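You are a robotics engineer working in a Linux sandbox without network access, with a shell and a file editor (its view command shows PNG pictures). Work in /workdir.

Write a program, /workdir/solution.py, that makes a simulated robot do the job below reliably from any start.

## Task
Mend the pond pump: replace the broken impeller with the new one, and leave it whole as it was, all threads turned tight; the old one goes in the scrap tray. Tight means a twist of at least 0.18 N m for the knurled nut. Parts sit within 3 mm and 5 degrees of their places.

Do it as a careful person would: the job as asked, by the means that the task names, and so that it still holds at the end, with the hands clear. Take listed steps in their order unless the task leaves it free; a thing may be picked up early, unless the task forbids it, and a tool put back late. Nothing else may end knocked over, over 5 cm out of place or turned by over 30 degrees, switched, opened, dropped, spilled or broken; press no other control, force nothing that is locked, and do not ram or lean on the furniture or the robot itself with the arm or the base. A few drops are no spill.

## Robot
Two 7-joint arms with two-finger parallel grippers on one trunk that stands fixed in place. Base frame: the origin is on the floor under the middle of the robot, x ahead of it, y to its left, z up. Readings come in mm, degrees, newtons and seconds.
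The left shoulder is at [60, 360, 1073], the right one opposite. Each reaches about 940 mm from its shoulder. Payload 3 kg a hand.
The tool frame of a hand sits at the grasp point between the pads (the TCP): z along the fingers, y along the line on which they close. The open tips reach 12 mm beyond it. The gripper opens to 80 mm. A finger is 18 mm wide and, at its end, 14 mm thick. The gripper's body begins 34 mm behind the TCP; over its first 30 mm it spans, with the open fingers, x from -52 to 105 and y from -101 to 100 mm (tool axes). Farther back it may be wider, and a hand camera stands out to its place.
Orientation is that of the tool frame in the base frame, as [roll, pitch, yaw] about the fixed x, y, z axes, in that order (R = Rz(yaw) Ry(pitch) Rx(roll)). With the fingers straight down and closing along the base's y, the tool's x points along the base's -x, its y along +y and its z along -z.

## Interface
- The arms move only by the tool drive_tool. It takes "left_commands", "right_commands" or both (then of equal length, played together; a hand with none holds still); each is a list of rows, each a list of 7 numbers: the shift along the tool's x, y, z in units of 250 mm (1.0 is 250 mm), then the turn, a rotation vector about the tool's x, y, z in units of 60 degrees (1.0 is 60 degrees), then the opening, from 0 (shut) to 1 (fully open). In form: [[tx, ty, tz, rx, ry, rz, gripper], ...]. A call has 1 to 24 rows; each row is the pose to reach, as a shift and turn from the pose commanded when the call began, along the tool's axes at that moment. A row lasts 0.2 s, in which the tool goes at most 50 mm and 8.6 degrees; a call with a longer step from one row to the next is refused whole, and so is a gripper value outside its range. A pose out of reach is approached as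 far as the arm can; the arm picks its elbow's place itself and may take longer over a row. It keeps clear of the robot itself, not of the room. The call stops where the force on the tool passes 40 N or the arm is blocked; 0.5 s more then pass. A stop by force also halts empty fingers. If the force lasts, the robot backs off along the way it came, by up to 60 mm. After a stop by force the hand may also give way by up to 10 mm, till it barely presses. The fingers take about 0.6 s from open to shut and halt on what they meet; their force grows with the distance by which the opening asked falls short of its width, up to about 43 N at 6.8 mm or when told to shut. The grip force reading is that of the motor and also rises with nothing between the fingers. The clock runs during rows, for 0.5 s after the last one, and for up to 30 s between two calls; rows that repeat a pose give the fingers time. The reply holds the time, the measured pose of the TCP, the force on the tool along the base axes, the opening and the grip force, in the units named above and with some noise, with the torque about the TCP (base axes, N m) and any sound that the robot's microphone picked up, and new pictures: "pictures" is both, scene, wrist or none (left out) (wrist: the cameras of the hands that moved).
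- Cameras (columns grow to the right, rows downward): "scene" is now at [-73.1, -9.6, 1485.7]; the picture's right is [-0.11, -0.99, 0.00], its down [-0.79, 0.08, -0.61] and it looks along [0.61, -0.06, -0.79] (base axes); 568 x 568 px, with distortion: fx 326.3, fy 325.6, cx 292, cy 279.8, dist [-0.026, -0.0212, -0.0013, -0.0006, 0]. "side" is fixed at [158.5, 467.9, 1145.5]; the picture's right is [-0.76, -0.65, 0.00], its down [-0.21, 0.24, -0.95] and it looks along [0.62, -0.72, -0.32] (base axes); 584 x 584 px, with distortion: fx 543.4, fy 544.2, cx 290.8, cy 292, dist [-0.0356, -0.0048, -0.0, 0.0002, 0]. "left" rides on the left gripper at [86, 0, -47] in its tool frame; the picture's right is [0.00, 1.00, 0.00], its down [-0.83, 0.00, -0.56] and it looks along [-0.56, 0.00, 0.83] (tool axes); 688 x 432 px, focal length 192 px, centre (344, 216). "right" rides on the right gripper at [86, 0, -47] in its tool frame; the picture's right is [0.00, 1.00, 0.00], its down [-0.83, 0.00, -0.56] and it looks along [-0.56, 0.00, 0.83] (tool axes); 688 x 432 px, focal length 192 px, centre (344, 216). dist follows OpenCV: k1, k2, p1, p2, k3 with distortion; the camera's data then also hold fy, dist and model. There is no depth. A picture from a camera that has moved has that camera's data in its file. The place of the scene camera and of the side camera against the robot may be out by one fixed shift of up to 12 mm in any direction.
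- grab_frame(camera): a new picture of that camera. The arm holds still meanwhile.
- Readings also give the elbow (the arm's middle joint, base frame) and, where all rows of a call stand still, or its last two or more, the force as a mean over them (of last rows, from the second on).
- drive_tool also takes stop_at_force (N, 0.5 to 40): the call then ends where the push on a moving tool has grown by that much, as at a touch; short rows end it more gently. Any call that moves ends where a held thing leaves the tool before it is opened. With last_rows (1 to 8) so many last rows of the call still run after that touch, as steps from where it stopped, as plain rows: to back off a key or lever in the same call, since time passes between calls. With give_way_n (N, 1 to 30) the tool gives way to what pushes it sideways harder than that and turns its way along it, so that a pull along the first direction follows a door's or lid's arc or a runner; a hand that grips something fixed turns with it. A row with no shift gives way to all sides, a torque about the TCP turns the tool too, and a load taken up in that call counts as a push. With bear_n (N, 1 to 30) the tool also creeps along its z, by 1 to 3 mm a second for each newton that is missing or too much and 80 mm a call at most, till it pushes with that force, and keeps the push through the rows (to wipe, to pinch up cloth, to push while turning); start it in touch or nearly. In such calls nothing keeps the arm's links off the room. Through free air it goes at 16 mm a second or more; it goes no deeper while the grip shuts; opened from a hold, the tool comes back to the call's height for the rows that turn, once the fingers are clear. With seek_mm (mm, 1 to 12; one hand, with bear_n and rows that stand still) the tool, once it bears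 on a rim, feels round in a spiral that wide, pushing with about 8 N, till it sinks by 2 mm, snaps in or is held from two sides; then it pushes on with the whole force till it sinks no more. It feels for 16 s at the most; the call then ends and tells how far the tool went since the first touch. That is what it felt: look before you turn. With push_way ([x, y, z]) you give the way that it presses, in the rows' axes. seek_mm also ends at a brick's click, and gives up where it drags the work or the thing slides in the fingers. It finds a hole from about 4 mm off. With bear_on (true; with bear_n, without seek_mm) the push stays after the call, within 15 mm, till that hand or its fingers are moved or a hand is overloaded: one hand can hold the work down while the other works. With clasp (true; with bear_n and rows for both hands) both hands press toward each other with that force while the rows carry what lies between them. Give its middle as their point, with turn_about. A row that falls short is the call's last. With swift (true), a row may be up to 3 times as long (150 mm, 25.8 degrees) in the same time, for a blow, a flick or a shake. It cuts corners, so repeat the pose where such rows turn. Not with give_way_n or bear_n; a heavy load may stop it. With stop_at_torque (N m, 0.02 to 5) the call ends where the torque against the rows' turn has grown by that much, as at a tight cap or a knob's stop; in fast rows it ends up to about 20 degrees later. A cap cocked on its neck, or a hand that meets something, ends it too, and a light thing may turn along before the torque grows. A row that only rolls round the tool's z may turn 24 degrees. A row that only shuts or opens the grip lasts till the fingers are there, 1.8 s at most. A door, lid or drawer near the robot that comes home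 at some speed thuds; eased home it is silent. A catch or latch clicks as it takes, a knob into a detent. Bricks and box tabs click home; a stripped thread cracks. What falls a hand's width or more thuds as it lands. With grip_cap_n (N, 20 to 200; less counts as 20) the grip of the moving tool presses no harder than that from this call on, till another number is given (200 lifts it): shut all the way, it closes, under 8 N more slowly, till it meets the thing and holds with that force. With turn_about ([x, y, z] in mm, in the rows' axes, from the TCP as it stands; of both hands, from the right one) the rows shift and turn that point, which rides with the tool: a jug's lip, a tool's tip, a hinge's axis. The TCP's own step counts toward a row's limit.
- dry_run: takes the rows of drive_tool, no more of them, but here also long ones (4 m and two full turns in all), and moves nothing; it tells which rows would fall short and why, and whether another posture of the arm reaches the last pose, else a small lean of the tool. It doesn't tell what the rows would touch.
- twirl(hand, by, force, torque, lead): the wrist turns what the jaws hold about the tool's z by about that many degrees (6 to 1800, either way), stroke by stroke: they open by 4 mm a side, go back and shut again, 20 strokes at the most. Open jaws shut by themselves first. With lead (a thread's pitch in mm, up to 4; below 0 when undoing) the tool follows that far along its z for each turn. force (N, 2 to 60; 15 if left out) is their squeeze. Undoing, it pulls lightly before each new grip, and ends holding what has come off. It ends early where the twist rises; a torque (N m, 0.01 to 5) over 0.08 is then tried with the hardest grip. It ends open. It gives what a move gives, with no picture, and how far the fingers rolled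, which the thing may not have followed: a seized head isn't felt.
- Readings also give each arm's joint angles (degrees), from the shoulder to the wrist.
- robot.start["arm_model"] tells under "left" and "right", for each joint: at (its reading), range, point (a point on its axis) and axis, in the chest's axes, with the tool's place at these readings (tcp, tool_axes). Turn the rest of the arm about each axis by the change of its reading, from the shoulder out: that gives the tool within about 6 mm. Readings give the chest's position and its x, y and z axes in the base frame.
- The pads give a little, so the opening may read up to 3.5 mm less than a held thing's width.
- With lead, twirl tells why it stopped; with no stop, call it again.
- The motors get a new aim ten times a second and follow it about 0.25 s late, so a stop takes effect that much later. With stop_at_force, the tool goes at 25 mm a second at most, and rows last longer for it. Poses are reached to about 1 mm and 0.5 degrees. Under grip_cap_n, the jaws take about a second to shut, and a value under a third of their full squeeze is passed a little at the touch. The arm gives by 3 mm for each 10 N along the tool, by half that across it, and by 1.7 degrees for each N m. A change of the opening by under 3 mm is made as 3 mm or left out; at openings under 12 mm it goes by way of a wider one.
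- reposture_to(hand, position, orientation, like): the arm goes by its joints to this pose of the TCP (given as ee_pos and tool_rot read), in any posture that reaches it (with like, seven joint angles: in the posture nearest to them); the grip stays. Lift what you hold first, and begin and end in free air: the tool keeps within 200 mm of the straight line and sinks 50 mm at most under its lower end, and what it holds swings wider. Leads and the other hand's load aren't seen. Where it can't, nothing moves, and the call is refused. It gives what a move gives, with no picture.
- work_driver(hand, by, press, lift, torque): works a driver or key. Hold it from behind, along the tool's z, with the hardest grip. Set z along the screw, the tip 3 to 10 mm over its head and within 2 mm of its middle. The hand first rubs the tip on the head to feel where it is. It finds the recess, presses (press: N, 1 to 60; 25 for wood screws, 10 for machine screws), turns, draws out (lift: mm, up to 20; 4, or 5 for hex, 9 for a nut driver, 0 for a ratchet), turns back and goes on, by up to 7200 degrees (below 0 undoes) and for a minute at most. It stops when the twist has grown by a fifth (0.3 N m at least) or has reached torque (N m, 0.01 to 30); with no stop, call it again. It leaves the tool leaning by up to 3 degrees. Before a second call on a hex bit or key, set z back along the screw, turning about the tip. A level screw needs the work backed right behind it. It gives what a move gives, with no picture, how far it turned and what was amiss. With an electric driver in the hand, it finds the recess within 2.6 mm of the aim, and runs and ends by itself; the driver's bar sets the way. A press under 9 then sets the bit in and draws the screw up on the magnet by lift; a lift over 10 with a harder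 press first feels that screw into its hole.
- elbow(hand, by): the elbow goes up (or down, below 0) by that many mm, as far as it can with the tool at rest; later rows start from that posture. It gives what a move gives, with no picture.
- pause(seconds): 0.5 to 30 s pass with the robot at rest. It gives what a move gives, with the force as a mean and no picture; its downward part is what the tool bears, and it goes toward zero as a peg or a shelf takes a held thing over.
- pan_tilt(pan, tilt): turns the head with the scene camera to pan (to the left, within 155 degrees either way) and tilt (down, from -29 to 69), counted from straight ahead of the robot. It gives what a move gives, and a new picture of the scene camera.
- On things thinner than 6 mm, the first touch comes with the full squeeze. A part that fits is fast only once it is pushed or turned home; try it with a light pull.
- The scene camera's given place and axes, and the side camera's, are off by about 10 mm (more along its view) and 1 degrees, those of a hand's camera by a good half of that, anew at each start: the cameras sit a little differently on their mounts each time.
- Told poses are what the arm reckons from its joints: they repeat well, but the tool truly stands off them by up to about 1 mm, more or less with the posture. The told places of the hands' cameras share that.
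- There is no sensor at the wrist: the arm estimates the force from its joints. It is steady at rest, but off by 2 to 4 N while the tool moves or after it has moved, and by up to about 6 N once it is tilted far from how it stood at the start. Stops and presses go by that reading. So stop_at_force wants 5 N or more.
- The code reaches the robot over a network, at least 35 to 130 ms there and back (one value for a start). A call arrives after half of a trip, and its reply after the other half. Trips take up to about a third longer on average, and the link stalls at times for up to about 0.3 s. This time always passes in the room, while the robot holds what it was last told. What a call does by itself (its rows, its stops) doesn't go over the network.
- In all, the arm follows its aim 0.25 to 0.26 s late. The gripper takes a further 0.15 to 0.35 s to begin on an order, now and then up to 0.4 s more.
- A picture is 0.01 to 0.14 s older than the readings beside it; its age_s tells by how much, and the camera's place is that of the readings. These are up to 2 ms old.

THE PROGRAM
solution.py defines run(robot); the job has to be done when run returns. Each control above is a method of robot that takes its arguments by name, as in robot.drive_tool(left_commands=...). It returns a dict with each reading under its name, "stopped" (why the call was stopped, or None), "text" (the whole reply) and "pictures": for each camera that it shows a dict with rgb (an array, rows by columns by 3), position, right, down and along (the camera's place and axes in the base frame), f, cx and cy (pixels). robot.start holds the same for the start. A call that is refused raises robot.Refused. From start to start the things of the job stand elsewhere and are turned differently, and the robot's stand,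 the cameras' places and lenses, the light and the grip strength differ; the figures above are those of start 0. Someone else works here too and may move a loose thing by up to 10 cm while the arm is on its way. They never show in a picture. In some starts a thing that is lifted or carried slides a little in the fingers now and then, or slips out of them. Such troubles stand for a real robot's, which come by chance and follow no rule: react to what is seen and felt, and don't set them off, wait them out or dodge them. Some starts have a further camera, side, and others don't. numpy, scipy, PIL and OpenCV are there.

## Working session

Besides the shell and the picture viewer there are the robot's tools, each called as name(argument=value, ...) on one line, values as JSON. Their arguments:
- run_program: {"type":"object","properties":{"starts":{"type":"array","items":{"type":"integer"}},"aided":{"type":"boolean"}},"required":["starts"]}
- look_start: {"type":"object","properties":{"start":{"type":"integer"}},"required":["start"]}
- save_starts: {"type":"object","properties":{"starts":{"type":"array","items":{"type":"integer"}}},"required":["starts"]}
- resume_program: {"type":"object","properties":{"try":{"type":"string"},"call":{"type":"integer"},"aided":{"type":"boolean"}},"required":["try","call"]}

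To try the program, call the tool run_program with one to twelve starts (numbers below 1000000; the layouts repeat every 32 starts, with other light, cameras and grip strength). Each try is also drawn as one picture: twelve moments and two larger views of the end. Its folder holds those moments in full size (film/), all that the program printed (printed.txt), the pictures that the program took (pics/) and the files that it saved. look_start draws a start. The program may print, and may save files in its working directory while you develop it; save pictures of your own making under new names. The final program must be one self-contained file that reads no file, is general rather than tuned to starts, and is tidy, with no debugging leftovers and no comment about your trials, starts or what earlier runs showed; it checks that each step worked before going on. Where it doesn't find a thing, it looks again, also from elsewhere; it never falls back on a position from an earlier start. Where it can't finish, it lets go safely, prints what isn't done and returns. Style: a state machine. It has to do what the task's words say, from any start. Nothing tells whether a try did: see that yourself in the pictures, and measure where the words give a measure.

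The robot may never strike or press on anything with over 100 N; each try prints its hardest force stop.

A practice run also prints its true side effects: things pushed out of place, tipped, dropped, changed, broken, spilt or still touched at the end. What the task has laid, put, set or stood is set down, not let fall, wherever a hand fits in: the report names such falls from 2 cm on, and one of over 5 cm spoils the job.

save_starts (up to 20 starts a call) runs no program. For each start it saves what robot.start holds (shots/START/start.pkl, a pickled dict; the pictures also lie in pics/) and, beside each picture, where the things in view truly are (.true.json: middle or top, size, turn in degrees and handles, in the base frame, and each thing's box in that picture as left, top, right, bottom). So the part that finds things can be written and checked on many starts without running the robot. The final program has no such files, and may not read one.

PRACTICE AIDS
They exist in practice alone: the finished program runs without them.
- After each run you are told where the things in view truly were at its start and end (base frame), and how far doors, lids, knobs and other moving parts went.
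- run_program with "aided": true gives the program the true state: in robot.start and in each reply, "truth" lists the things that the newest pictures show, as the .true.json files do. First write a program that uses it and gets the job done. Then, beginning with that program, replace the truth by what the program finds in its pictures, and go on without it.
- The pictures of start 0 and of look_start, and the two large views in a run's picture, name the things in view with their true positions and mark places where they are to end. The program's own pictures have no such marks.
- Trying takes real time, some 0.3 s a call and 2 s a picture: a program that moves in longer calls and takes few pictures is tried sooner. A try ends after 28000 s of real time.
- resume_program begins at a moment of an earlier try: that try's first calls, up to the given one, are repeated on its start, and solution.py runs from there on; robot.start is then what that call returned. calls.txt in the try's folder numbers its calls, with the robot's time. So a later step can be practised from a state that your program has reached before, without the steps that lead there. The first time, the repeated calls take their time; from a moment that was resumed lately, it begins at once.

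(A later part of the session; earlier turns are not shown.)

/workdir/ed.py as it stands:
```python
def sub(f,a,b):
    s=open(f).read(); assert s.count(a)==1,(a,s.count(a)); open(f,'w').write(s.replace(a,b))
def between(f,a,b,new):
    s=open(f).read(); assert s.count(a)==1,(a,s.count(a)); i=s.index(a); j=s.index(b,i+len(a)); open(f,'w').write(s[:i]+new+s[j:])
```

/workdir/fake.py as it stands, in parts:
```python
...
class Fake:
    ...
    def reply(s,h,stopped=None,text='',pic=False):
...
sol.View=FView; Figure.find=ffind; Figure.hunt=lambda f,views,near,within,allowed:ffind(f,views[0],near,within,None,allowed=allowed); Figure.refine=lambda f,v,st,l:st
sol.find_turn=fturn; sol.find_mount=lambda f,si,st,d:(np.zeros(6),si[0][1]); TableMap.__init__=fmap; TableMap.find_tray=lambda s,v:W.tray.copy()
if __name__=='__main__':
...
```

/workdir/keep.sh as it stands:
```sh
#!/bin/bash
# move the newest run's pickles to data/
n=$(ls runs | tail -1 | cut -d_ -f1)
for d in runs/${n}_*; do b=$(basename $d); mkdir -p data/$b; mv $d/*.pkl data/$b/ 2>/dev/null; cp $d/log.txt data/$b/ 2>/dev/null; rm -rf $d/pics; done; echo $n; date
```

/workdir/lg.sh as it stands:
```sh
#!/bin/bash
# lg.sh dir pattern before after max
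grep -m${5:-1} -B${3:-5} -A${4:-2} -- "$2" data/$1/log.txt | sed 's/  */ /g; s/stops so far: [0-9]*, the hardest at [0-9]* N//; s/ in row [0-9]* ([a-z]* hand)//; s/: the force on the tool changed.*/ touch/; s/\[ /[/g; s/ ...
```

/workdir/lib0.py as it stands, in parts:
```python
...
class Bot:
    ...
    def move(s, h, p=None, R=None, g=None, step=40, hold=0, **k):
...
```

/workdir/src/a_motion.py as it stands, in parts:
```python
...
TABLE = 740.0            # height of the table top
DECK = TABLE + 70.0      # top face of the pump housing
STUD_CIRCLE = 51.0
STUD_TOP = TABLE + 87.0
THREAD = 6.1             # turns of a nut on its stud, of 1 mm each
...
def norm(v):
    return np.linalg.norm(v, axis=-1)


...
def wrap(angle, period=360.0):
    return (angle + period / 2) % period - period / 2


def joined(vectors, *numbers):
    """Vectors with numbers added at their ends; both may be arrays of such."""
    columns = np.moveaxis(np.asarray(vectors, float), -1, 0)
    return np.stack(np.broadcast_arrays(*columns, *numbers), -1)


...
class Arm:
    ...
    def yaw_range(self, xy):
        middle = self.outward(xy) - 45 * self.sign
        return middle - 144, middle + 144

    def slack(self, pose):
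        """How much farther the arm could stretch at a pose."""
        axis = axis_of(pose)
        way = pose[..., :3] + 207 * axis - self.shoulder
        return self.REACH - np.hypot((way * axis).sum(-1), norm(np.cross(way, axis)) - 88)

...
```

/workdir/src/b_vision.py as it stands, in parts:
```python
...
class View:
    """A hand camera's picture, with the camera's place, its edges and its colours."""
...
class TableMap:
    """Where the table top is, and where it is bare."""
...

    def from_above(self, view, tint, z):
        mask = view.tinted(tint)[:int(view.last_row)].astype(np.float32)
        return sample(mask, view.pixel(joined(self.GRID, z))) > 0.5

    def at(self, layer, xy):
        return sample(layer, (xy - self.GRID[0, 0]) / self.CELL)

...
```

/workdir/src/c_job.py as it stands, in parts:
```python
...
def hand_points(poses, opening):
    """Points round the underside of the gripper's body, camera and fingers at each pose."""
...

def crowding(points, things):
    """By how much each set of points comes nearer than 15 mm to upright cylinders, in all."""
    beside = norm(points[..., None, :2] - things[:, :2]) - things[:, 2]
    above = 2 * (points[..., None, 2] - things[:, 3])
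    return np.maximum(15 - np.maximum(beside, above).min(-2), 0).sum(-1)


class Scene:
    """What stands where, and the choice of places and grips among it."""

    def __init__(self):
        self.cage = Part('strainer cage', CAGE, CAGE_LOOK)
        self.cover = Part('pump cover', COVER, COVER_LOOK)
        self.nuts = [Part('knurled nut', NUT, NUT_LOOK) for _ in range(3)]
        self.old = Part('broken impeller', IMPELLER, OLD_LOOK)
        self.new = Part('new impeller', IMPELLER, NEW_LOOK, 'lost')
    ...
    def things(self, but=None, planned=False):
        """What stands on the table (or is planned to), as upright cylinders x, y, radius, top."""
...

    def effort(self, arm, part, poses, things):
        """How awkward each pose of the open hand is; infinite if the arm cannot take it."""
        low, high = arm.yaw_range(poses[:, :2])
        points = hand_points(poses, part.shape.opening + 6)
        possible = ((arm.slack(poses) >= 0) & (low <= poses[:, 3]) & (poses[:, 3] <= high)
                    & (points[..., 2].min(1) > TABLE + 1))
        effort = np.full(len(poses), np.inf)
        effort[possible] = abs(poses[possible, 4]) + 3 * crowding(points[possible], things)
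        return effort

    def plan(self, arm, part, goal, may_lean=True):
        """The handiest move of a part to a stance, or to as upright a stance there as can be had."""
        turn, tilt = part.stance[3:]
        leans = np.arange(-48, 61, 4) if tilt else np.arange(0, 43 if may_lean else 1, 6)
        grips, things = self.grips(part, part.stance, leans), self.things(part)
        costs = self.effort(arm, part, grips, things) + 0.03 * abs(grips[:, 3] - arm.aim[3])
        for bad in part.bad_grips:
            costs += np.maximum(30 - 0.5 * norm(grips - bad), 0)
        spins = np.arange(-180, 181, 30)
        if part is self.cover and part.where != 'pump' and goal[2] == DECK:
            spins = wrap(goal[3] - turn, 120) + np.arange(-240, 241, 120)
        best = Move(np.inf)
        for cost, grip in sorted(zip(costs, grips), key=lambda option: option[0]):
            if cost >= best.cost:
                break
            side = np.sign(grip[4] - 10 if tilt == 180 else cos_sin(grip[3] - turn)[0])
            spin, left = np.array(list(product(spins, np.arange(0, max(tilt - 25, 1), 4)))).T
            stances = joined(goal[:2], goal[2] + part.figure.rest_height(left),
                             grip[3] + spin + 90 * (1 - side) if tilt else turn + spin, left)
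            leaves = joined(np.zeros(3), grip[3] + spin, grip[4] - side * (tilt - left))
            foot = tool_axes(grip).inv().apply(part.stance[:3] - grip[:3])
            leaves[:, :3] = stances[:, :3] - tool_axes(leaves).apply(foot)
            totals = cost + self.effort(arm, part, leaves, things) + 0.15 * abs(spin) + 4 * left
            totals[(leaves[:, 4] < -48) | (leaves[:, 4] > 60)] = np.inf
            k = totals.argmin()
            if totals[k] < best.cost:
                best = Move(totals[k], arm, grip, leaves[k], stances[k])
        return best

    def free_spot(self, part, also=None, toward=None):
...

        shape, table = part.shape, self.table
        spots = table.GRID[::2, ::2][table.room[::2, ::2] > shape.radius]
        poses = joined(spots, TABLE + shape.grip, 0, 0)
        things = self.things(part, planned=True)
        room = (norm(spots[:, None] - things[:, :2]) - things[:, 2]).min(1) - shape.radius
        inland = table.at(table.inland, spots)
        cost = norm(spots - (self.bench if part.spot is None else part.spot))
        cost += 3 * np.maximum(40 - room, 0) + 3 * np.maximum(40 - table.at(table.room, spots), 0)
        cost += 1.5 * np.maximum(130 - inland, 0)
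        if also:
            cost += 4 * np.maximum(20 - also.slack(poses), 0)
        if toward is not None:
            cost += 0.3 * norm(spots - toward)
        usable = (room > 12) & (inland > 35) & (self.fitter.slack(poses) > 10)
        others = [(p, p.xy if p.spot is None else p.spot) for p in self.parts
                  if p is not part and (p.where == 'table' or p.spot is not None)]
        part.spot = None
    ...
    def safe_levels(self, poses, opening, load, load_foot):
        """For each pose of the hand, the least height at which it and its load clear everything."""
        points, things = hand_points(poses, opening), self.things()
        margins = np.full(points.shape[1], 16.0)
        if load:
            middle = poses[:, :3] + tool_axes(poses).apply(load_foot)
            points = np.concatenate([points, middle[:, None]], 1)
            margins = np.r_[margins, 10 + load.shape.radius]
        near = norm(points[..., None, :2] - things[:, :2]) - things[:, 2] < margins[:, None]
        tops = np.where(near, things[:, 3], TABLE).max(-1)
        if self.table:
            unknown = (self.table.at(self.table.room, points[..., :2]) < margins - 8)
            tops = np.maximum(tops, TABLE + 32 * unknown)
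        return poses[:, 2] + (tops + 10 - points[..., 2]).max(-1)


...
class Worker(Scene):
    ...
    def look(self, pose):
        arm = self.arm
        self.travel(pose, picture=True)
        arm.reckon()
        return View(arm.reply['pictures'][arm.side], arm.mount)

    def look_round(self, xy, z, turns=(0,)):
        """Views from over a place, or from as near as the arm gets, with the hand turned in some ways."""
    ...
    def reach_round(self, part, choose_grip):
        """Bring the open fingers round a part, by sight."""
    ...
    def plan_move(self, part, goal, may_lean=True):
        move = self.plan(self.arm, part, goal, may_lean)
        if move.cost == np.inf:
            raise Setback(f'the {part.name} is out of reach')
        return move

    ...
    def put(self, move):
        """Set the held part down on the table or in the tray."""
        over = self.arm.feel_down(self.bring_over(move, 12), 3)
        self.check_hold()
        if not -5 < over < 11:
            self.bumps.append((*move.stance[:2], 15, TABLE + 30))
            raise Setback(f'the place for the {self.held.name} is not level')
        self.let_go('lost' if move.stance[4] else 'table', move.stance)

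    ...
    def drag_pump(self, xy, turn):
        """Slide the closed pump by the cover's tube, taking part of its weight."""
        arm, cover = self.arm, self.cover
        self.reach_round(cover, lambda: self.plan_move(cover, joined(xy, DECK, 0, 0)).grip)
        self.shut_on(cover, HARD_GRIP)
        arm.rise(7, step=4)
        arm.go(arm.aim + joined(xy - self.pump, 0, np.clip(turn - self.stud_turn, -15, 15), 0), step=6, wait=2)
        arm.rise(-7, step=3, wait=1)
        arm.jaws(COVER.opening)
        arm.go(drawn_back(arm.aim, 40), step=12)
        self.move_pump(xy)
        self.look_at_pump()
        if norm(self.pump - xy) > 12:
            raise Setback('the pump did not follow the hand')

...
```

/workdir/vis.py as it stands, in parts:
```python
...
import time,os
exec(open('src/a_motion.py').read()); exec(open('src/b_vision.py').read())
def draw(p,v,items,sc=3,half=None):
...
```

```bash
cd /workdir && python3 - <<'EOF'
from ed import *
f='src/c_job.py'
between(f,"def crowding(points, things):","class Scene:","")
between(f,"    def effort(self, arm, part, poses, things):","    def plan(self, arm",'''    def crowding(self, points, things):
        """By how much each set of points comes nearer than 15 mm to things or to clutter, in all."""
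        beside = norm(points[..., None, :2] - things[:, :2]) - things[:, 2]
        from_things = np.maximum(beside, 2 * (points[..., None, 2] - things[:, 3])).min(-2)
        from_clutter = np.maximum(self.table.at(self.table.room, points[..., :2]), 2 * (points[..., 2] - CLUTTER))
        return np.maximum(15 - joined(from_things, from_clutter.min(-1)), 0).sum(-1)

    def effort(self, arm, part, poses, things):
        """How awkward each pose of the open hand is; infinite if the arm cannot take it."""
        low, high = arm.yaw_range(poses[:, :2])
        points = hand_points(poses, part.shape.opening + 6)
        possible = ((arm.slack(poses) >= 0) & (low <= poses[:, 3]) & (poses[:, 3] <= high)
                    & (points[..., 2].min(1) > TABLE + 1))
        effort, lean = np.full(len(poses), np.inf), abs(poses[possible, 4])
        effort[possible] = lean * (0.8 + lean / 200) + 3 * self.crowding(points[possible], things)
        return effort

''')
sub(f,'''        if part is self.cover and part.where != 'pump' and goal[2] == DECK:
            spins = wrap(goal[3] - turn, 120) + np.arange(-240, 241, 120)
''','''        if part is self.cover and goal[2] == DECK:
            spins = wrap(goal[3] - turn, 120) + (np.zeros(1) if part.where == 'pump' else np.arange(-240, 241, 120))
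''')
sub(f,'''        self.reach_round(cover, lambda: self.plan_move(cover, joined(xy, DECK, 0, 0)).grip)
''','''        spin = np.clip(turn - self.stud_turn, -15, 15)
        self.reach_round(cover, lambda: self.plan_move(cover, joined(xy, DECK, self.stud_turn + spin, 0)).grip)
''')
sub(f,"joined(xy - self.pump, 0, np.clip(turn - self.stud_turn, -15, 15), 0)","joined(xy - self.pump, 0, spin, 0)")
sub(f,"np.maximum(tops, TABLE + 32 * unknown)","np.maximum(tops, CLUTTER * unknown)")
sub(f,"self.bumps.append((*move.stance[:2], 15, TABLE + 30))","self.bumps.append((*move.stance[:2], 15, CLUTTER))")
sub(f,'''        cost += 3 * np.maximum(40 - room, 0) + 3 * np.maximum(40 - table.at(table.room, spots), 0)
''','''        wanted = 120 if part.stance[4] else 40   # setting a part upright takes more room
        cost += 3 * np.maximum(wanted - room, 0) + 3 * np.maximum(wanted - table.at(table.room, spots), 0)
''')
sub(f,'''        return View(arm.reply['pictures'][arm.side], arm.mount)

    def look_round''','''        view = View(arm.reply['pictures'][arm.side], arm.mount)
        if self.table and arm.mount is not None:
            self.table.add(view)
        return view

    def look_round''')
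sub('src/a_motion.py',"STUD_CIRCLE = 51.0\n","CLUTTER = TABLE + 32.0   # top of what else lies on the table\nSTUD_CIRCLE = 51.0\n")
sub('src/b_vision.py','''    def from_above(self''','''    def add(self, view):
        """Take in the wide bare patches that a further view shows close by."""
        close = norm(self.GRID - view.place[:2]) < 1.5 * (view.place[2] - TABLE)
        patches, _ = ndimage.label(self.from_above(view, 'bare', TABLE) & close & (self.inland > 0))
        wide = (patches > 0) & (np.bincount(patches.ravel())[patches] > 1000)
        self.room = self.CELL * ndimage.distance_transform_edt(wide | (self.room > 0))

    def from_above(self''')
sub('fake.py',"TableMap.__init__=fmap;","TableMap.__init__=fmap; TableMap.add=lambda s,v:None;")
EOF
python3 fake.py "[20,21,26]" 0 | cut -c1-200 | uniq; python3 fake.py "range(32,64)" 0.15 | cut -c1-200 | uniq | grep -v "slipped out\|not where it was" | head -170
```

```text
20 OK 519 calls 67 pics 1013s cpu 5
21 OK 468 calls 63 pics 940s cpu 5
      hand hits board @new_in.install.set_aside.pick.reach_round
      hand hits board @new_in.install.set_aside.pick.shut_on.jaws
26 OK 448 calls 58 pics 896s cpu 4
      hand hits board @nuts_on.install.pick.reach_round
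      hand hits board @nuts_on.install.pick.shut_on.jaws
32 FAIL 353 calls 67 pics 733s cpu 6
      (moved nut to [ 683.9  110.2  756.6 -101.9  180. ]) @nuts_on.screw_down.reach_round_nut.reach_round
      (slip nut to [791.6   3.7 745.3 -39.   49. ]) @nuts_on.install.bring_over.travel
      Trying to turn the nuts tight: the knurled nut is out of reach.
      Not done: turn the nuts tight; slide the pump back to its place; press the cage on
33 OK 496 calls 80 pics 1007s cpu 5
      (moved cage to [604.5 528.6 740.  155.    0. ]) @nuts_off.unscrew.stroke.jaws
      (slip new to [ 710.8  227.9  784.2 -118.8  125. ]) @new_in.install.bring_over.travel
      hand hits housing @tidy_up.set_aside.pick.reach_round.look.travel
      hand hits housing @tidy_up.set_aside.pick.reach_round
      hand hits housing @tidy_up.set_aside.pick.shut_on.jaws
      hand hits housing @tidy_up.set_aside.put.bring_over.travel
34 OK 552 calls 96 pics 1110s cpu 9
      (moved new to [650.5 240.4 740.  132.7   0. ]) @survey
      (slip nut to [724.4 405.2 756.6  83.9 180. ]) @nuts_off.put.bring_over.travel
      (slip nut to [706.7  73.4 752.5 -36.2  90. ]) @nuts_off.lift.rise
      hand hits housing @tidy_up.set_aside.pick.reach_round.look.travel
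      hand hits cover @tidy_up.set_aside.pick.reach_round.look.travel
      hand hits housing @tidy_up.set_aside.pick.reach_round
      hand hits cover @tidy_up.set_aside.pick.reach_round
      hand hits old @tidy_up.set_aside.pick.reach_round
      hand hits housing @tidy_up.set_aside.pick.shut_on.jaws
      hand hits cover @tidy_up.set_aside.pick.shut_on.jaws
      hand hits old @tidy_up.set_aside.pick.shut_on.jaws
      hand hits housing @tidy_up.set_aside.put.bring_over.travel
      hand hits cover @tidy_up.set_aside.put.bring_over.travel
      (slip cover to [834.5 344.4 740.   48.6   0. ]) @cover_off.put.feel_down.rise
      hand hits cover @free_hand.jaws
      hand hits cover @free_hand
      hand hits board @nuts_on.install.set_aside.pick.reach_round
      hand hits board @nuts_on.install.set_aside.pick.shut_on.jaws
      hand hits cage @nuts_on.install.set_aside.pick.reach_round.look.travel
      hand hits cage @nuts_on.install.set_aside.pick.reach_round
35 OK 507 calls 81 pics 1007s cpu 8
      (moved new to [704.9 181.4 740.   81.5   0. ]) @nuts_off.put.let_go.jaws
      (slip nut to [ 689.  -210.4  756.6   61.1  180. ]) @nuts_off.put.bring_over.travel
36 OK 504 calls 84 pics 1009s cpu 5
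      (slip cage to [821.9 581.4 740.   -1.6   0. ]) @cage_off.put.bring_over.travel
      (moved new to [623.6 563.2 740.   22.5   0. ]) @nuts_off.unscrew.reach_round_nut.reach_round.look.travel
      (slip nut to [860.5 175.9 740.  143.1   0. ]) @nuts_off.put.bring_over.travel
      hand hits cover @tidy_up.set_aside.pick.reach_round
      hand hits housing @tidy_up.set_aside.pick.reach_round
      hand hits housing @tidy_up.set_aside.pick.shut_on.jaws
      hand hits cover @tidy_up.set_aside.pick.shut_on.jaws
      hand hits housing @tidy_up.set_aside.put.bring_over.travel
      hand hits cover @tidy_up.set_aside.put.bring_over.travel
      (slip new to [617.9 520.  749.6  50.   70. ]) @new_in.install.bring_over.travel
37 OK 448 calls 62 pics 882s cpu 4
      (moved nut to [727.6 213.1 740.  164.    0. ]) @new_in.check_seat.feel_top.jaws
38 OK 497 calls 82 pics 979s cpu 5
      (moved new to [570.4  98.3 784.2 -76.1 125. ]) @nuts_off.unscrew.stroke
      (slip cover to [ 632.5 -185.1  740.  -115.7    0. ]) @cover_off.put.bring_over.travel
      (slip old to [ 822.  -296.1  784.2  169.5  125. ]) @old_out.put.bring_over.travel
      hand hits nut @old_out.pick.reach_round
      (slip new to [ 669.3 -459.5  740.    -8.     0. ]) @new_in.install.set_aside.put.bring_over.travel
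39 OK 536 calls 87 pics 1077s cpu 7
      (moved cage to [ 849.  -412.5  740.  -172.7    0. ]) @nuts_off.unscrew.stroke
      (slip nut to [609.9 -47.5 756.6 150.3 180. ]) @nuts_on.install.bring_over.travel
40 OK 570 calls 98 pics 1160s cpu 5
      (moved nut to [ 806.8 -514.6  752.5 -167.5   90. ]) @nuts_off.unscrew.stroke
      (slip old to [ 737.9 -214.4  749.6   51.1   70. ]) @old_out.put.bring_over.travel
      hand hits housing @tidy_up.set_aside.pick.reach_round.look.travel
      hand hits housing @tidy_up.set_aside.pick.reach_round
      hand hits housing @tidy_up.set_aside.pick.shut_on.jaws
      hand hits cage @nuts_on.install.set_aside.pick.reach_round
      hand hits cage @nuts_on.install.set_aside.pick.shut_on.jaws
      hand hits cage @nuts_on.install.set_aside.put.bring_over.travel
      (slip nut to [ 643.9 -138.7  752.5 -167.8   90. ]) @nuts_on.install.set_aside.put.bring_over.travel
      (slip nut to [725.7  16.2 745.3  79.8  49. ]) @nuts_on.install.bring_over.travel
41 FAIL 400 calls 61 pics 802s cpu 4
      (moved cage to [ 864.4  510.7  740.  -158.3    0. ]) @nuts_off.unscrew.stroke.jaws
      (slip nut to [825.1 -12.9 752.5 -60.9  90. ]) @nuts_off.put.bring_over.travel
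      (slip cover to [713.8 284.4 740.  116.6   0. ]) @cover_on.install.bring_over.travel
      Trying to turn the nuts tight: the knurled nut is out of reach.
      Not done: turn the nuts tight; slide the pump back to its place; press the cage on
42 OK 522 calls 93 pics 1063s cpu 9
      (slip cage to [834.1 340.3 740.  157.6   0. ]) @cage_off.put.bring_over.travel
      (slip old to [570.9 125.5 740.  -14.9   0. ]) @old_out.put.bring_over.travel
      (slip old to [592.5 -19.7 749.6 125.8  70. ]) @old_out.put.bring_over.travel
      (moved nut to [551.3 336.3 756.6  55.3 180. ]) @nuts_on.screw_down.stroke
43 OK 479 calls 73 pics 955s cpu 5
      (moved new to [672.3 481.  749.6  12.6  70. ]) @survey.calibrate.look_round.look.travel
      (slip cage to [575.3 -61.1 740.   26.5   0. ]) @cage_off.put.bring_over.travel
      (slip nut to [ 870.5  286.9  745.3 -122.6   49. ]) @nuts_off.put.bring_over.travel
      (slip old to [712.8  48.1 749.6 156.3  70. ]) @old_out.put.bring_over.travel
      hand hits housing @tidy_up.set_aside.pick.reach_round.look.travel
      hand hits housing @tidy_up.set_aside.pick.reach_round
      hand hits housing @tidy_up.set_aside.pick.shut_on.jaws
      hand hits board @new_in.install.set_aside.pick.reach_round
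      hand hits board @new_in.install.set_aside.pick.shut_on.jaws
44 OK 505 calls 77 pics 1004s cpu 5
      (moved new to [ 569.1  -53.1  749.6 -109.    70. ]) @survey.calibrate.look_round.look.travel
      (slip new to [ 699.2 -227.1  784.2 -118.6  125. ]) @new_in.install.bring_over.travel
      hand hits nut @new_in.install.set_aside.pick.reach_round
      hand hits nut @new_in.install.set_aside.pick.shut_on.jaws
      (slip cover to [700.4  73.4 740.  116.9   0. ]) @cover_on.install.bring_over.travel
45 OK 479 calls 77 pics 961s cpu 5
      (moved cage to [750.3 549.5 740.  -20.5   0. ]) @nuts_off.unscrew.stroke
      (slip cover to [844.9 113.8 740.  -13.9   0. ]) @cover_off.put.bring_over.travel
      hand hits housing @tidy_up.set_aside.pick.reach_round
      (slip old to [701.3 -20.6 749.6  35.9  70. ]) @old_out.put.bring_over.travel
      hand hits housing @tidy_up.set_aside.pick.reach_round.look.travel
      hand hits housing @tidy_up.set_aside.pick.shut_on.jaws
      hand hits housing @tidy_up.set_aside.put.bring_over.travel
46 OK 493 calls 79 pics 1008s cpu 5
      (moved new to [ 792.5  438.1  784.2 -174.8  125. ]) @nuts_off.unscrew.stroke.jaws
      (slip old to [699.6 -97.5 784.2 -57.8 125. ]) @old_out.put.bring_over.travel
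      hand hits nut @new_in.install.set_aside.pick.reach_round
      hand hits nut @new_in.install.set_aside.pick.shut_on.jaws
      (slip cage to [ 778.5  262.5  740.  -118.8    0. ]) @cage_on.install.bring_over.travel
47 OK 515 calls 88 pics 1041s cpu 5
      (moved new to [650.1 463.4 784.2 145.7 125. ]) @new_in.install.measure_pump.look_at_pump.look_round.look.travel
      (slip new to [ 695.1  238.5  749.6 -108.3   70. ]) @new_in.install.bring_over.travel
      hand hits housing @tidy_up.set_aside.pick.reach_round.look.travel
      hand hits housing @tidy_up.set_aside.pick.reach_round
      hand hits stud @tidy_up.set_aside.pick.reach_round
      hand hits housing @tidy_up.set_aside.pick.shut_on.jaws
      hand hits housing @tidy_up.set_aside.put.bring_over.travel
      (slip nut to [ 583.2   92.3  745.3 -125.    49. ]) @nuts_on.install.bring_over.travel
48 OK 495 calls 87 pics 1005s cpu 5
      (slip cage to [ 567.3 -215.5  740.  -168.9    0. ]) @cage_off.put.bring_over.travel
      (moved cage to [ 543.6 -285.1  740.     1.8    0. ]) @nuts_off.put.let_go
      (slip nut to [ 749.6 -482.4  740.    52.1    0. ]) @nuts_on.install.bring_over.travel
      (slip cage to [ 815.1  -19.8  740.  -114.9    0. ]) @cage_on.install.bring_over.travel
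49 OK 477 calls 64 pics 954s cpu 4
      (moved new to [659.7 364.8 749.6 126.6  70. ]) @survey.calibrate.look_round.look.travel
      hand hits board @nuts_on.install.pick.reach_round
50 OK 491 calls 76 pics 977s cpu 4
      (moved new to [682.  166.3 740.  -10.    0. ]) @cage_off.pick.reach_round
      (slip cage to [771.9 434.  740.  148.3   0. ]) @cage_on.install.bring_over.travel
      hand hits cage @free_hand.jaws
51 FAIL 312 calls 67 pics 656s cpu 4
      (moved new to [805.9 185.5 784.2 144.5 125. ]) @nuts_off.unscrew.stroke
      nut hits new @nuts_off.put.bring_over.travel
      (slip nut to [ 692.7  214.2  740.  -126.4    0. ]) @nuts_off.put.bring_over.travel
      (slip cover to [ 648.5 -115.8  740.   -48.4    0. ]) @cover_off.put.bring_over.travel
      hand hits cover @free_hand.jaws
      hand hits housing @new_in.install.set_aside.pick.reach_round
      hand hits housing @new_in.install.set_aside.pick.shut_on.jaws
      out of reach @free_hand.put.bring_over.travel
      Trying to seat the new impeller: the new impeller does not go into its seat.
      Trying to seat the new impeller: the left hand did not get through.
      Not done: seat the new impeller; seat the cover; turn the nuts tight; slide the pump back to its place; press the cage on
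52 FAIL 242 calls 40 pics 515s cpu 3
      (moved cage to [704.4 479.9 740.  102.4   0. ]) @nuts_off.unscrew.stroke
      (slip new to [873.1 189.7 784.2 111.  125. ]) @new_in.install.bring_over.travel
      hand hits board @new_in.install.set_aside.pick.reach_round
      hand hits board @new_in.install.set_aside.pick.shut_on.jaws
      out of reach @new_in.install.set_aside.put.bring_over.travel
      new rammed @free_hand.put.bring_over.travel
      new let fall 40 @withdraw.let_go.jaws
      Trying to seat the new impeller: the left hand did not get through.
      Not done: seat the new impeller; seat the cover; turn the nuts tight; slide the pump back to its place; press the cage on
53 FAIL 447 calls 74 pics 918s cpu 8
      (moved new to [ 597.6  439.6  784.2 -142.3  125. ]) @survey
      (slip nut to [721.7 366.9 752.5 -71.9  90. ]) @nuts_off.put.bring_over.travel
      (slip nut to [779.6 351.5 756.6 -88.3 180. ]) @nuts_off.put.bring_over.travel
      (slip cover to [622.6 685.9 740.  -51.    0. ]) @cover_on.install.bring_over.travel
      hand hits housing @nuts_on.install.set_aside.pick.reach_round.look.travel
      hand hits cover @nuts_on.install.set_aside.pick.reach_round.look.travel
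      hand hits housing @nuts_on.install.set_aside.pick.reach_round
      hand hits cover @nuts_on.install.set_aside.pick.reach_round
      hand hits housing @nuts_on.install.set_aside.pick.shut_on.jaws
      hand hits housing @nuts_on.install.set_aside.put.bring_over.travel
      hand hits cage @nuts_on.install.set_aside.pick.reach_round.look.travel
      hand hits cage @nuts_on.install.set_aside.pick.reach_round
      out of reach @nuts_on.install.set_aside.put.bring_over.travel
      out of reach @free_hand.put.bring_over.travel
      out of reach @withdraw.feel_down.rise
      nut let fall 54 @withdraw.let_go.jaws
```

```bash
cd /workdir && cat src/[a-d]_*.py > solution.py && python3 -c "import ast;ast.parse(open('solution.py').read())"
```

```text
(no output)
```

run_program(starts=[0,2,3,9,13,21,22,26], aided=true)

```text
start 0: the program ran to its end; ended at 950 s after 476 calls; force stops 0; side effects: none; picture: runs/016_start0/film.png
truly, at the start (base frame, mm): pump housing middle [685.0, -97.0, 783.0], turned -123.0 degrees; new impeller middle [670.0, 197.0, 774.0], turned -33.0 degrees; pump cover middle [676.0, -84.0, 826.0], turned -123.0 degrees; knurled nut middle [648.0, -126.0, 824.0], turned -123.0 degrees; knurled nut middle [653.0, -38.0, 824.0], turned -123.0 degrees; strainer cage middle [676.0, -83.0, 840.0], turned -123.0 degrees; scrap tray top [746.0, -339.0, 744.0], turned -97.0 degrees; parts board middle [810.0, 187.0, 753.0], turned -97.0 degrees
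truly, at the end (base frame, mm): pump housing middle [684.0, -97.0, 783.0], turned -123.0 degrees; new impeller middle [676.0, -83.0, 796.0], turned -32.0 degrees; pump cover middle [676.0, -83.0, 826.0], turned -123.0 degrees; knurled nut middle [648.0, -126.0, 824.0], turned 157.0 degrees; knurled nut middle [653.0, -38.0, 824.0], turned 18.0 degrees; strainer cage middle [676.0, -83.0, 840.0], turned -123.0 degrees; broken impeller middle [749.0, -341.0, 778.0], turned -123.0 degrees; scrap tray top [746.0, -339.0, 744.0], turned -97.0 degrees
Trying to turn the nuts tight: the knurled nut is not where it was.
The pump is mended.

start 2: the program ran to its end; ended at 1089 s after 557 calls; force stops 0; side effects: none; picture: runs/016_start2/film.png
truly, at the start (base frame, mm): pump housing middle [818.0, 125.0, 783.0], turned -138.0 degrees; new impeller middle [657.0, 280.0, 774.0], turned -136.0 degrees; pump cover middle [814.0, 141.0, 826.0], turned -138.0 degrees; knurled nut middle [776.0, 107.0, 824.0], turned -138.0 degrees; knurled nut middle [803.0, 191.0, 824.0], turned -138.0 degrees; strainer cage middle [814.0, 141.0, 840.0], turned -138.0 degrees; scrap tray top [822.0, -138.0, 744.0], turned -86.0 degrees; parts board middle [713.0, 302.0, 753.0], turned -95.0 degrees; scrap tray middle [822.0, -138.0, 755.0], turned -86.0 degrees
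truly, at the end (base frame, mm): pump housing middle [820.0, 124.0, 783.0], turned -138.0 degrees; new impeller middle [816.0, 140.0, 796.0], turned -137.0 degrees; pump cover middle [817.0, 140.0, 826.0], turned -138.0 degrees; knurled nut middle [778.0, 105.0, 824.0], turned -148.0 degrees; knurled nut middle [806.0, 189.0, 824.0], turned 103.0 degrees; strainer cage middle [816.0, 139.0, 840.0], turned -138.0 degrees; broken impeller middle [826.0, -142.0, 778.0], turned -138.0 degrees; scrap tray top [822.0, -138.0, 744.0], turned -86.0 degrees
Trying to turn the nuts tight: the knurled nut is not where it was.
The pump is mended.

start 3: the program ran to its end; ended at 911 s after 484 calls; force stops 0; side effects: none; picture: runs/016_start3/film.png
truly, at the start (base frame, mm): pump housing middle [772.0, -50.0, 783.0], turned -60.0 degrees; new impeller middle [845.0, 108.0, 774.0], turned -157.0 degrees; pump cover middle [756.0, -52.0, 826.0], turned -60.0 degrees; knurled nut middle [781.0, -8.0, 824.0], turned -60.0 degrees; knurled nut middle [705.0, -52.0, 824.0], turned -60.0 degrees; strainer cage middle [756.0, -52.0, 840.0], turned -60.0 degrees; scrap tray top [807.0, -290.0, 744.0], turned -100.0 degrees; scrap tray middle [807.0, -290.0, 755.0], turned -100.0 degrees
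truly, at the end (base frame, mm): pump housing middle [770.0, -50.0, 783.0], turned -60.0 degrees; new impeller middle [754.0, -51.0, 796.0], turned -157.0 degrees; pump cover middle [754.0, -52.0, 826.0], turned -60.0 degrees; knurled nut middle [779.0, -7.0, 824.0], turned -180.0 degrees; knurled nut middle [703.0, -52.0, 824.0], turned 130.0 degrees; strainer cage middle [754.0, -52.0, 840.0], turned -60.0 degrees; broken impeller middle [810.0, -292.0, 778.0], turned -60.0 degrees; scrap tray top [807.0, -290.0, 744.0], turned -100.0 degrees
The pump is mended.

start 9: the program ran to its end; ended at 1009 s after 506 calls; force stops 0; side effects: none; picture: runs/016_start9/film.png
truly, at the start (base frame, mm): pump housing middle [782.0, 120.0, 783.0], turned -98.0 degrees; new impeller middle [882.0, 368.0, 774.0], turned -44.0 degrees; pump cover middle [768.0, 129.0, 826.0], turned -98.0 degrees; knurled nut middle [761.0, 79.0, 824.0], turned -98.0 degrees; knurled nut middle [728.0, 160.0, 824.0], turned -98.0 degrees; strainer cage middle [768.0, 129.0, 840.0], turned -98.0 degrees; scrap tray top [818.0, -118.0, 744.0], turned -89.0 degrees; scrap tray middle [818.0, -118.0, 755.0], turned -89.0 degrees
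truly, at the end (base frame, mm): pump housing middle [778.0, 121.0, 783.0], turned -97.0 degrees; new impeller middle [765.0, 130.0, 796.0], turned -43.0 degrees; pump cover middle [765.0, 130.0, 826.0], turned -97.0 degrees; knurled nut middle [758.0, 79.0, 824.0], turned 162.0 degrees; knurled nut middle [724.0, 161.0, 824.0], turned -167.0 degrees; strainer cage middle [765.0, 130.0, 840.0], turned -98.0 degrees; broken impeller middle [820.0, -123.0, 778.0], turned -99.0 degrees; scrap tray top [818.0, -118.0, 744.0], turned -89.0 degrees
Trying to turn the nuts tight: the knurled nut is not where it was.
The pump is mended.

start 13: the program ran to its end; ended at 892 s after 470 calls; force stops 0; side effects: none; picture: runs/016_start13/film.png
truly, at the start (base frame, mm): pump housing middle [726.0, 91.0, 783.0], turned -80.0 degrees; new impeller middle [707.0, 270.0, 774.0], turned -64.0 degrees; pump cover middle [710.0, 95.0, 826.0], turned -80.0 degrees; knurled nut middle [719.0, 45.0, 824.0], turned -80.0 degrees; knurled nut middle [749.0, 128.0, 824.0], turned -80.0 degrees; knurled nut middle [662.0, 112.0, 824.0], turned -80.0 degrees; strainer cage middle [710.0, 95.0, 840.0], turned -80.0 degrees; scrap tray top [849.0, -148.0, 744.0], turned -93.0 degrees; scrap tray middle [849.0, -148.0, 755.0], turned -93.0 degrees; parts board middle [873.0, 381.0, 753.0], turned -93.0 degrees
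truly, at the end (base frame, mm): pump housing middle [725.0, 90.0, 783.0], turned -80.0 degrees; new impeller middle [710.0, 95.0, 796.0], turned -65.0 degrees; pump cover middle [710.0, 94.0, 826.0], turned -80.0 degrees; knurled nut middle [718.0, 44.0, 824.0], turned 4.0 degrees; knurled nut middle [749.0, 127.0, 824.0], turned -104.0 degrees; knurled nut middle [662.0, 112.0, 824.0], turned -154.0 degrees; strainer cage middle [710.0, 94.0, 840.0], turned -80.0 degrees; broken impeller middle [850.0, -152.0, 778.0], turned -80.0 degrees; scrap tray top [849.0, -148.0, 744.0], turned -93.0 degrees
The pump is mended.

start 21: the program ran to its end; ended at 953 s after 502 calls; force stops 0; side effects: none; picture: runs/016_start21/film.png
truly, at the start (base frame, mm): pump housing middle [725.0, 217.0, 783.0], turned -46.0 degrees; new impeller middle [553.0, 486.0, 765.0], turned -120.0 degrees; pump cover middle [710.0, 212.0, 826.0], turned -46.0 degrees; knurled nut middle [724.0, 261.0, 824.0], turned -46.0 degrees; knurled nut middle [660.0, 200.0, 824.0], turned -46.0 degrees; strainer cage middle [710.0, 212.0, 840.0], turned -46.0 degrees; scrap tray top [829.0, -29.0, 744.0], turned -78.0 degrees; scrap tray middle [829.0, -29.0, 755.0], turned -78.0 degrees; parts board middle [661.0, 515.0, 753.0], turned -71.0 degrees
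truly, at the end (base frame, mm): pump housing middle [723.0, 218.0, 783.0], turned -46.0 degrees; new impeller middle [707.0, 213.0, 796.0], turned 99.0 degrees; pump cover middle [708.0, 214.0, 826.0], turned -46.0 degrees; knurled nut middle [721.0, 262.0, 824.0], turned 123.0 degrees; knurled nut middle [658.0, 201.0, 824.0], turned -177.0 degrees; strainer cage middle [707.0, 213.0, 840.0], turned -46.0 degrees; broken impeller middle [831.0, -30.0, 778.0], turned -46.0 degrees; scrap tray top [829.0, -29.0, 744.0], turned -78.0 degrees; parts board middle [661.0, 515.0, 753.0], turned -71.0 degrees
The pump is mended.

start 22: the program ran to its end; ended at 1069 s after 576 calls; force stops 0; side effects: none; picture: runs/016_start22/film.png
truly, at the start (base frame, mm): pump housing middle [809.0, -64.0, 783.0], turned -124.0 degrees; new impeller middle [902.0, 203.0, 786.0], turned 58.0 degrees; pump cover middle [800.0, -50.0, 826.0], turned -124.0 degrees; knurled nut middle [772.0, -92.0, 824.0], turned -124.0 degrees; knurled nut middle [851.0, -54.0, 824.0], turned -124.0 degrees; knurled nut middle [778.0, -4.0, 824.0], turned -124.0 degrees; strainer cage middle [800.0, -50.0, 840.0], turned -124.0 degrees; scrap tray top [814.0, -280.0, 744.0], turned -94.0 degrees; scrap tray middle [814.0, -280.0, 755.0], turned -94.0 degrees
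truly, at the end (base frame, mm): pump housing middle [810.0, -64.0, 783.0], turned -124.0 degrees; new impeller middle [802.0, -51.0, 796.0], turned 67.0 degrees; pump cover middle [802.0, -50.0, 826.0], turned -124.0 degrees; knurled nut middle [853.0, -54.0, 824.0], turned 84.0 degrees; knurled nut middle [779.0, -5.0, 824.0], turned 41.0 degrees; strainer cage middle [802.0, -50.0, 840.0], turned -124.0 degrees; broken impeller middle [817.0, -281.0, 778.0], turned -124.0 degrees; scrap tray top [814.0, -280.0, 744.0], turned -94.0 degrees
Trying to seat the new impeller: the new impeller slipped out of the fingers.
The pump is mended.

start 26: the program ran to its end; ended at 882 s after 483 calls; force stops 0; side effects: none; picture: runs/016_start26/film.png
truly, at the start (base frame, mm): pump housing middle [746.0, 216.0, 783.0], turned -82.0 degrees; new impeller middle [579.0, 265.0, 774.0], turned 30.0 degrees; pump cover middle [730.0, 221.0, 826.0], turned -82.0 degrees; knurled nut middle [770.0, 252.0, 824.0], turned -82.0 degrees; knurled nut middle [683.0, 240.0, 824.0], turned -82.0 degrees; strainer cage middle [730.0, 221.0, 840.0], turned -82.0 degrees; scrap tray top [855.0, -45.0, 744.0], turned -78.0 degrees; parts board middle [741.0, 473.0, 753.0], turned -78.0 degrees
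truly, at the end (base frame, mm): pump housing middle [745.0, 217.0, 783.0], turned -82.0 degrees; new impeller middle [729.0, 222.0, 796.0], turned 30.0 degrees; pump cover middle [730.0, 221.0, 826.0], turned -82.0 degrees; knurled nut middle [770.0, 253.0, 824.0], turned 121.0 degrees; knurled nut middle [682.0, 241.0, 824.0], turned -127.0 degrees; strainer cage middle [729.0, 222.0, 840.0], turned -82.0 degrees; broken impeller middle [858.0, -44.0, 778.0], turned -82.0 degrees; scrap tray top [855.0, -45.0, 744.0], turned -78.0 degrees
The pump is mended.
```

```bash
cd /workdir && ./keep.sh && mkdir -p src_v2 && cp src/* src_v2/ && for s in 0 2 3 9 13 21 22 26; do echo "--- $s"; grep "= final_twist" data/016_start$s/log.txt | awk '{printf "%s ", $NF}'; echo; grep "= feel_top" data/016_start$s/log.txt | awk '{printf "%s ", $NF}'; echo;  grep "= calibrate" data/016_start$s/log.txt; grep -c REFUSED data/016_start$s/log.txt; grep -o "heard: [a-z]*" data/016_start$s/log.txt | tr '\n' ' '; grep -c "seek\|spiral" data/016_start$s/log.txt; grep -o "cpu [0-9.]*" data/016_start$s/log.txt | tr '\n' ' '; grep -c "out of reach" data/016_start$s/log.txt; done; df -h /workdir | tail -1
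```

```text
016
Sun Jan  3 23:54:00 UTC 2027
--- 0
0.4 0.4 0.57 
0.2 0.5 0.3 0.4 0.6 1.8 0.6 
     = calibrate  [-0.58, 0.63, -4.37, -0.34, 0.72, -0.53] [676.7 -83.6]
     = calibrate  [-2.92, -3.29, -2.17, -0.33, 0.41, 0.04] [676.1 -83.1]
0
heard: pop heard: snap 0
cpu 2.7 cpu 23.5 cpu 24.6 0
--- 2
0.39 0.45 0.4 
-0.7 -0.6 -0.6 -0.6 -0.7 0.92 -0.38 
     = calibrate  [2.52, 7.29, -0.89, -0.11, 0.52, -0.51] [814.4 141.3]
     = calibrate  [0.53, -7.26, 2.88, 0.36, -0.0, -0.17] [747.9 157.8]
0
heard: pop heard: snap 0
cpu 3.4 cpu 21.3 cpu 15.8 0
--- 3
0.36 0.42 0.34 
0.2 0.3 0.2 0.4 0.3 1.8 0.6 
     = calibrate  [-1.52, -0.57, -10.98, -0.12, -0.43, -0.23] [755.3 -50.7]
     = calibrate  [-2.68, 4.04, 9.45, -0.35, 0.02, 0.37] [713.4 -70.8]
0
heard: pop heard: snap 0
cpu 2.3 0
--- 9
0.38 0.44 0.49 
0.0 0.0 -0.1 -0.2 -0.2 1.3 0.3 
     = calibrate  [1.59, 6.27, -7.98, 0.16, 0.15, 0.11] [768.1 129.7]
     = calibrate  [4.82, 0.44, -6.74, 0.05, 0.08, 0.84] [738.1 138.3]
0
heard: pop heard: snap 0
cpu 2.9 cpu 18.8 cpu 12.1 0
--- 13
0.37 0.36 0.38 
0.1 0.5 0.3 0.5 0.5 1.8 0.8 
     = calibrate  [-0.98, -0.76, 4.01, 0.2, 0.8, -0.21] [710.3  95.3]
     = calibrate  [-3.37, 2.27, -7.1, -0.2, 0.24, 0.25] [711.   94.9]
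0
heard: pop heard: snap 0
cpu 3.4 0
--- 21
0.34 0.34 0.36 
0.0 -0.1 -0.1 0.0 -0.1 1.5 0.4 
     = calibrate  [2.96, 5.42, 6.97, -0.23, 0.07, 0.48] [709.1 211.4]
     = calibrate  [-1.35, -4.36, -7.16, 0.53, -0.27, -0.44] [707.2 212.3]
0
heard: pop heard: snap 0
cpu 2.3 cpu 2.7 0
--- 22
0.31 0.51 0.33 
0.2 0.4 0.3 0.4 0.5 1.82 0.42 
     = calibrate  [4.75, -3.49, -2.67, 0.41, 0.14, -0.39] [800.1 -50.3]
     = calibrate  [4.18, 1.47, -5.74, 0.1, 0.31, -0.77] [800.5 -50. ]
0
heard: pop heard: snap 0
cpu 2.4 cpu 3.1 cpu 2.8 cpu 2.6 0
--- 26
0.42 0.29 0.32 
0.2 0.4 0.2 0.1 0.0 1.8 0.6 
     = calibrate  [0.51, 2.76, -4.53, -0.43, -0.35, 0.03] [730.1 221.3]
     = calibrate  [6.5, 2.74, 0.74, 0.09, 0.31, -0.76] [728.6 222.4]
0
heard: pop heard: snap 0
cpu 3.6 0
/dev/vda        252G  2.4G   79G   3% /
```

```bash
cd /workdir && for s in 0 2 9; do echo "--- $s"; W=260 ./lg.sh 016_start$s '!!' 6 18; done
```

```text
--- 0
 = find dark 0.84[676.3 -83.6 810 0 0.]
 = look_at_pump [676.1 -83.5] -3.2
 = plan_move knurled nut cost 1 grip [802 -196 758 146.8 0.] leave [727 -86.3 840.1 146.8 0.] stance [727 -86.3 822.1 -3.2 0.]
235 476s r nuts_on.install.pick.reach_round.look.travel [802 -196.5 803.4 146.8 0.1] F [0.8 0.7 2.1] T 0.07 g 63.7
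 pic 41 
 = find glinting 
!! Trying to turn the nuts tight: the knurled nut is not where it was.
236 477s r free_hand.jaws [801.9 -196.2 803.4 146.8 0.1] F [0.9 0.4 2.1] T 0.07 g 71.6
237 478s r free_hand [801.8 -196.3 837.7 146.8 0.1] F [0.1 1.3 2.1] T -0.04 g 71.6
238 480s r tidy_up.locate.look_round.look.travel [802.3 -196.3 832.4 62.4 -0.1] F [0.8 1.5 1.2] T 0.13 g 79.5
 pic 42 
239 483s r tidy_up.locate.look_round.look.travel [802 -196.2 832.3 -37.5 0.] F [0.6 -0.6 2.5] T -0.11 g 79.5
 pic 43 
 = find glinting 0.70[875.5 -163.4 740 0 0.] 0.69[890.4 -146.8 752.5 226.4 90.] 0.66[889.6 -145.9 752.5 231.1 90.]
 = find glinting 0.69[876.2 -163.3 740 0 0.] 0.59[896.2 -165 752.5 175.9 90.] 0.51[883.8 -160.1 745.3 202.6 49.]
 = hunt glinting 0.70[875.7 -163.4 740.2 0 0.] 0.69[875.6 -163.4 740.2 0 0.] 0.47[883.5 -159.9 743.9 209.3 45.4]
240 508s r tidy_up.locate.look_round.look.travel [823.5 -176.4 854.2 -36.6 -0.1] F [-1 0.5 1.2] T -0.02 g 79.5 cpu 23.5
 pic 44 
241 510s r tidy_up.locate.look_round.look.travel [824.2 -175.7 853.8 63.6 0.2] F [-2 0 1.2] T 0.17 g 79.5
 pic 45 
 = find glinting 0.75[875.4 -163.2 740 0 0.] 0.53[892.6 -5.3 822.5 271.3 90.] 0.50[900.1 -16.5 815.3 191.1 49.]
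 = find glinting 0.71[875.7 -162.9 740 0 0.] 0.57[883.2 -150.6 745.3 240.5 49.] 0.54[998 -235 752.5 100.1 90.]
 = hunt glinting 0.73[875.4 -163.1 740.2 0 0.] 0.73[875.4 -163.1 740.2 0 0.] 0.42[882.4 -152.8 747.4 234.8 44.8]
 = locate knurled nut table [875.4 -163.1 740 0 0.]
===== nuts_on after call 241
--- 2
 = find dark 0.84[749.4 160.5 810 0 0.]
 = look_at_pump [749 159.4] -16.6
 = plan_move knurled nut cost 11 grip [658 20 758 57.4 0.] leave [797.8 144.8 840.1 -2.6 0.] stance [797.8 144.8 822.1 -17.6 0.]
248 515s l nuts_on.install.pick.reach_round.look.travel [658.1 20.1 802.5 57.3 0.] F [0.6 0.4 -0.6] T 0.15 g 63.9
 pic 43 knurled nut [656, -67, 749] y-88 t0
 = find glinting 
!! Trying to turn the nuts tight: the knurled nut is not where it was.
249 516s l free_hand.jaws [658.1 20.2 802.6 57.3 0.] F [0.6 0.6 -0.5] T 0.15 g 72.0
250 518s l free_hand [658 20.2 837.3 57.3 0.] F [1.1 1.9 -2.2] T 0.03 g 72.0
251 520s l tidy_up.locate.look_round.look.travel [657.8 20.6 831.6 20.4 -0.1] F [-0.6 1.3 0.8] T 0.01 g 80.1
 pic 44 knurled nut [655, -77, 748] y-88 t0
252 523s l tidy_up.locate.look_round.look.travel [657.7 20.1 832.1 -79.6 0.] F [-0.1 1.4 1.] T -0.05 g 80.1
 pic 45 
 = find glinting 0.66[656.6 -77.3 740 0 0.] 0.50[663 -83.5 745.3 137.9 49.] 0.50[671.9 -91.1 752.5 138.4 90.]
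 = find glinting 0.42[715.2 116.2 815.3 156.3 49.] 0.42[697.4 106.3 756.6 0 180.] 0.41[695.4 105.8 740 0 0.]
 = hunt glinting 0.33[655.5 -76 742.1 0 0.] 0.33[695.5 106.2 763.1 0 180.] 0.33[694.8 106 740.7 0 0.]
253 546s l tidy_up.locate.look_round.look.travel [654.9 -75.9 848.9 -86 -0.1] F [-0.3 2 0.2] T 0.05 g 80.1 cpu 21.3
 pic 46 
254 548s l tidy_up.locate.look_round.look.travel [656 -76.3 849.4 13.7 -0.2] F [-2.2 0 0.7] T 0.11 g 80.1
 pic 47 
 = find glinting 0.73[659.7 -88.3 745.3 102.3 49.] 0.72[660.9 -87.8 745.3 111.2 49.] 0.67[656.7 -76.5 740 0 0.]
 = find glinting 0.74[656.1 -76.5 740 0 0.] 0.63[665.8 -70.4 745.3 213 49.] 0.56[668.1 -77.1 745.3 181.7 49.]
 = hunt glinting 0.69[656.5 -76.5 739.8 0 0.] 0.69[656.5 -76.5 739.8 0 0.] 0.62[664.8 -82.7 742.2 145.9 38.5]
 = locate knurled nut table [656.5 -76.5 740 0 0.]
===== nuts_on after call 254
--- 9
 = find dark 0.84[738.9 140.8 810 0 0.]
 = look_at_pump [738.6 140.1] 21.8
 = plan_move knurled nut cost 5 grip [634 12 758 51 0.] leave [785.9 159.1 840.1 51 0.] stance [785.9 159.1 822.1 21 0.]
250 525s l nuts_on.install.pick.reach_round.look.travel [634.5 11.5 803.1 51.2 0.3] F [1 0 -0.7] T -0.06 g 63.6
 pic 45 knurled nut [617, -41, 748] y6 t0
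 = find glinting 
!! Trying to turn the nuts tight: the knurled nut is not where it was.
251 526s l free_hand.jaws [634.5 11.6 803.2 51.2 0.3] F [0.8 0.1 -0.7] T -0.06 g 71.7
252 528s l free_hand [634.3 11.5 838.3 51.2 0.3] F [0.7 -0.7 -1.1] T -0.11 g 71.7
253 530s l tidy_up.locate.look_round.look.travel [634 11.3 832.3 18.9 -0.1] F [0.4 0.8 -0.5] T -0.03 g 79.6
 pic 46 
254 533s l tidy_up.locate.look_round.look.travel [634.1 11.6 832.3 -81.1 -0.2] F [1.4 -0.2 -1.2] T 0.09 g 79.6
 pic 47 
 = find glinting 0.69[617.3 -40 740 0 0.] 0.65[629 -44.4 745.3 161.3 49.] 0.63[627.6 -45.6 745.3 152.5 49.]
 = find glinting 0.84[617.2 -40.6 740 0 0.] 0.71[619.2 -61.3 752.5 95.4 90.] 0.68[612.8 -61.2 752.5 77.3 90.]
 = hunt glinting 0.76[617.1 -40 740.5 0 0.] 0.76[617.1 -39.9 740.6 0 0.] 0.49[617.2 -40.8 756.8 0 180.]
255 554s l tidy_up.locate.look_round.look.travel [616.6 -39.9 832.8 -85.7 -0.2] F [1.2 -1.4 -0.3] T 0.07 g 79.6 cpu 18.8
 pic 48 
256 556s l tidy_up.locate.look_round.look.travel [617.3 -39.9 831.7 14.2 0.1] F [0.7 -0.4 -0.3] T 0.1 g 79.6
 pic 49 
 = find glinting 0.71[616.8 -40.4 740 0 0.] 0.63[612 -52.1 745.3 68 49.] 0.59[621.8 -52.6 745.3 112.6 49.]
 = find glinting 0.78[616.9 -40.5 740 0 0.] 0.58[627.1 -45.1 745.3 164.8 49.] 0.56[628.3 -40.5 745.3 184 49.]
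 = hunt glinting 0.74[616.8 -40.5 740.1 0 0.] 0.74[616.8 -40.5 740 0 0.] 0.52[626.9 -40.3 742 185.6 40.2]
 = locate knurled nut table [616.8 -40.5 740 0 0.]
===== nuts_on after call 256
```

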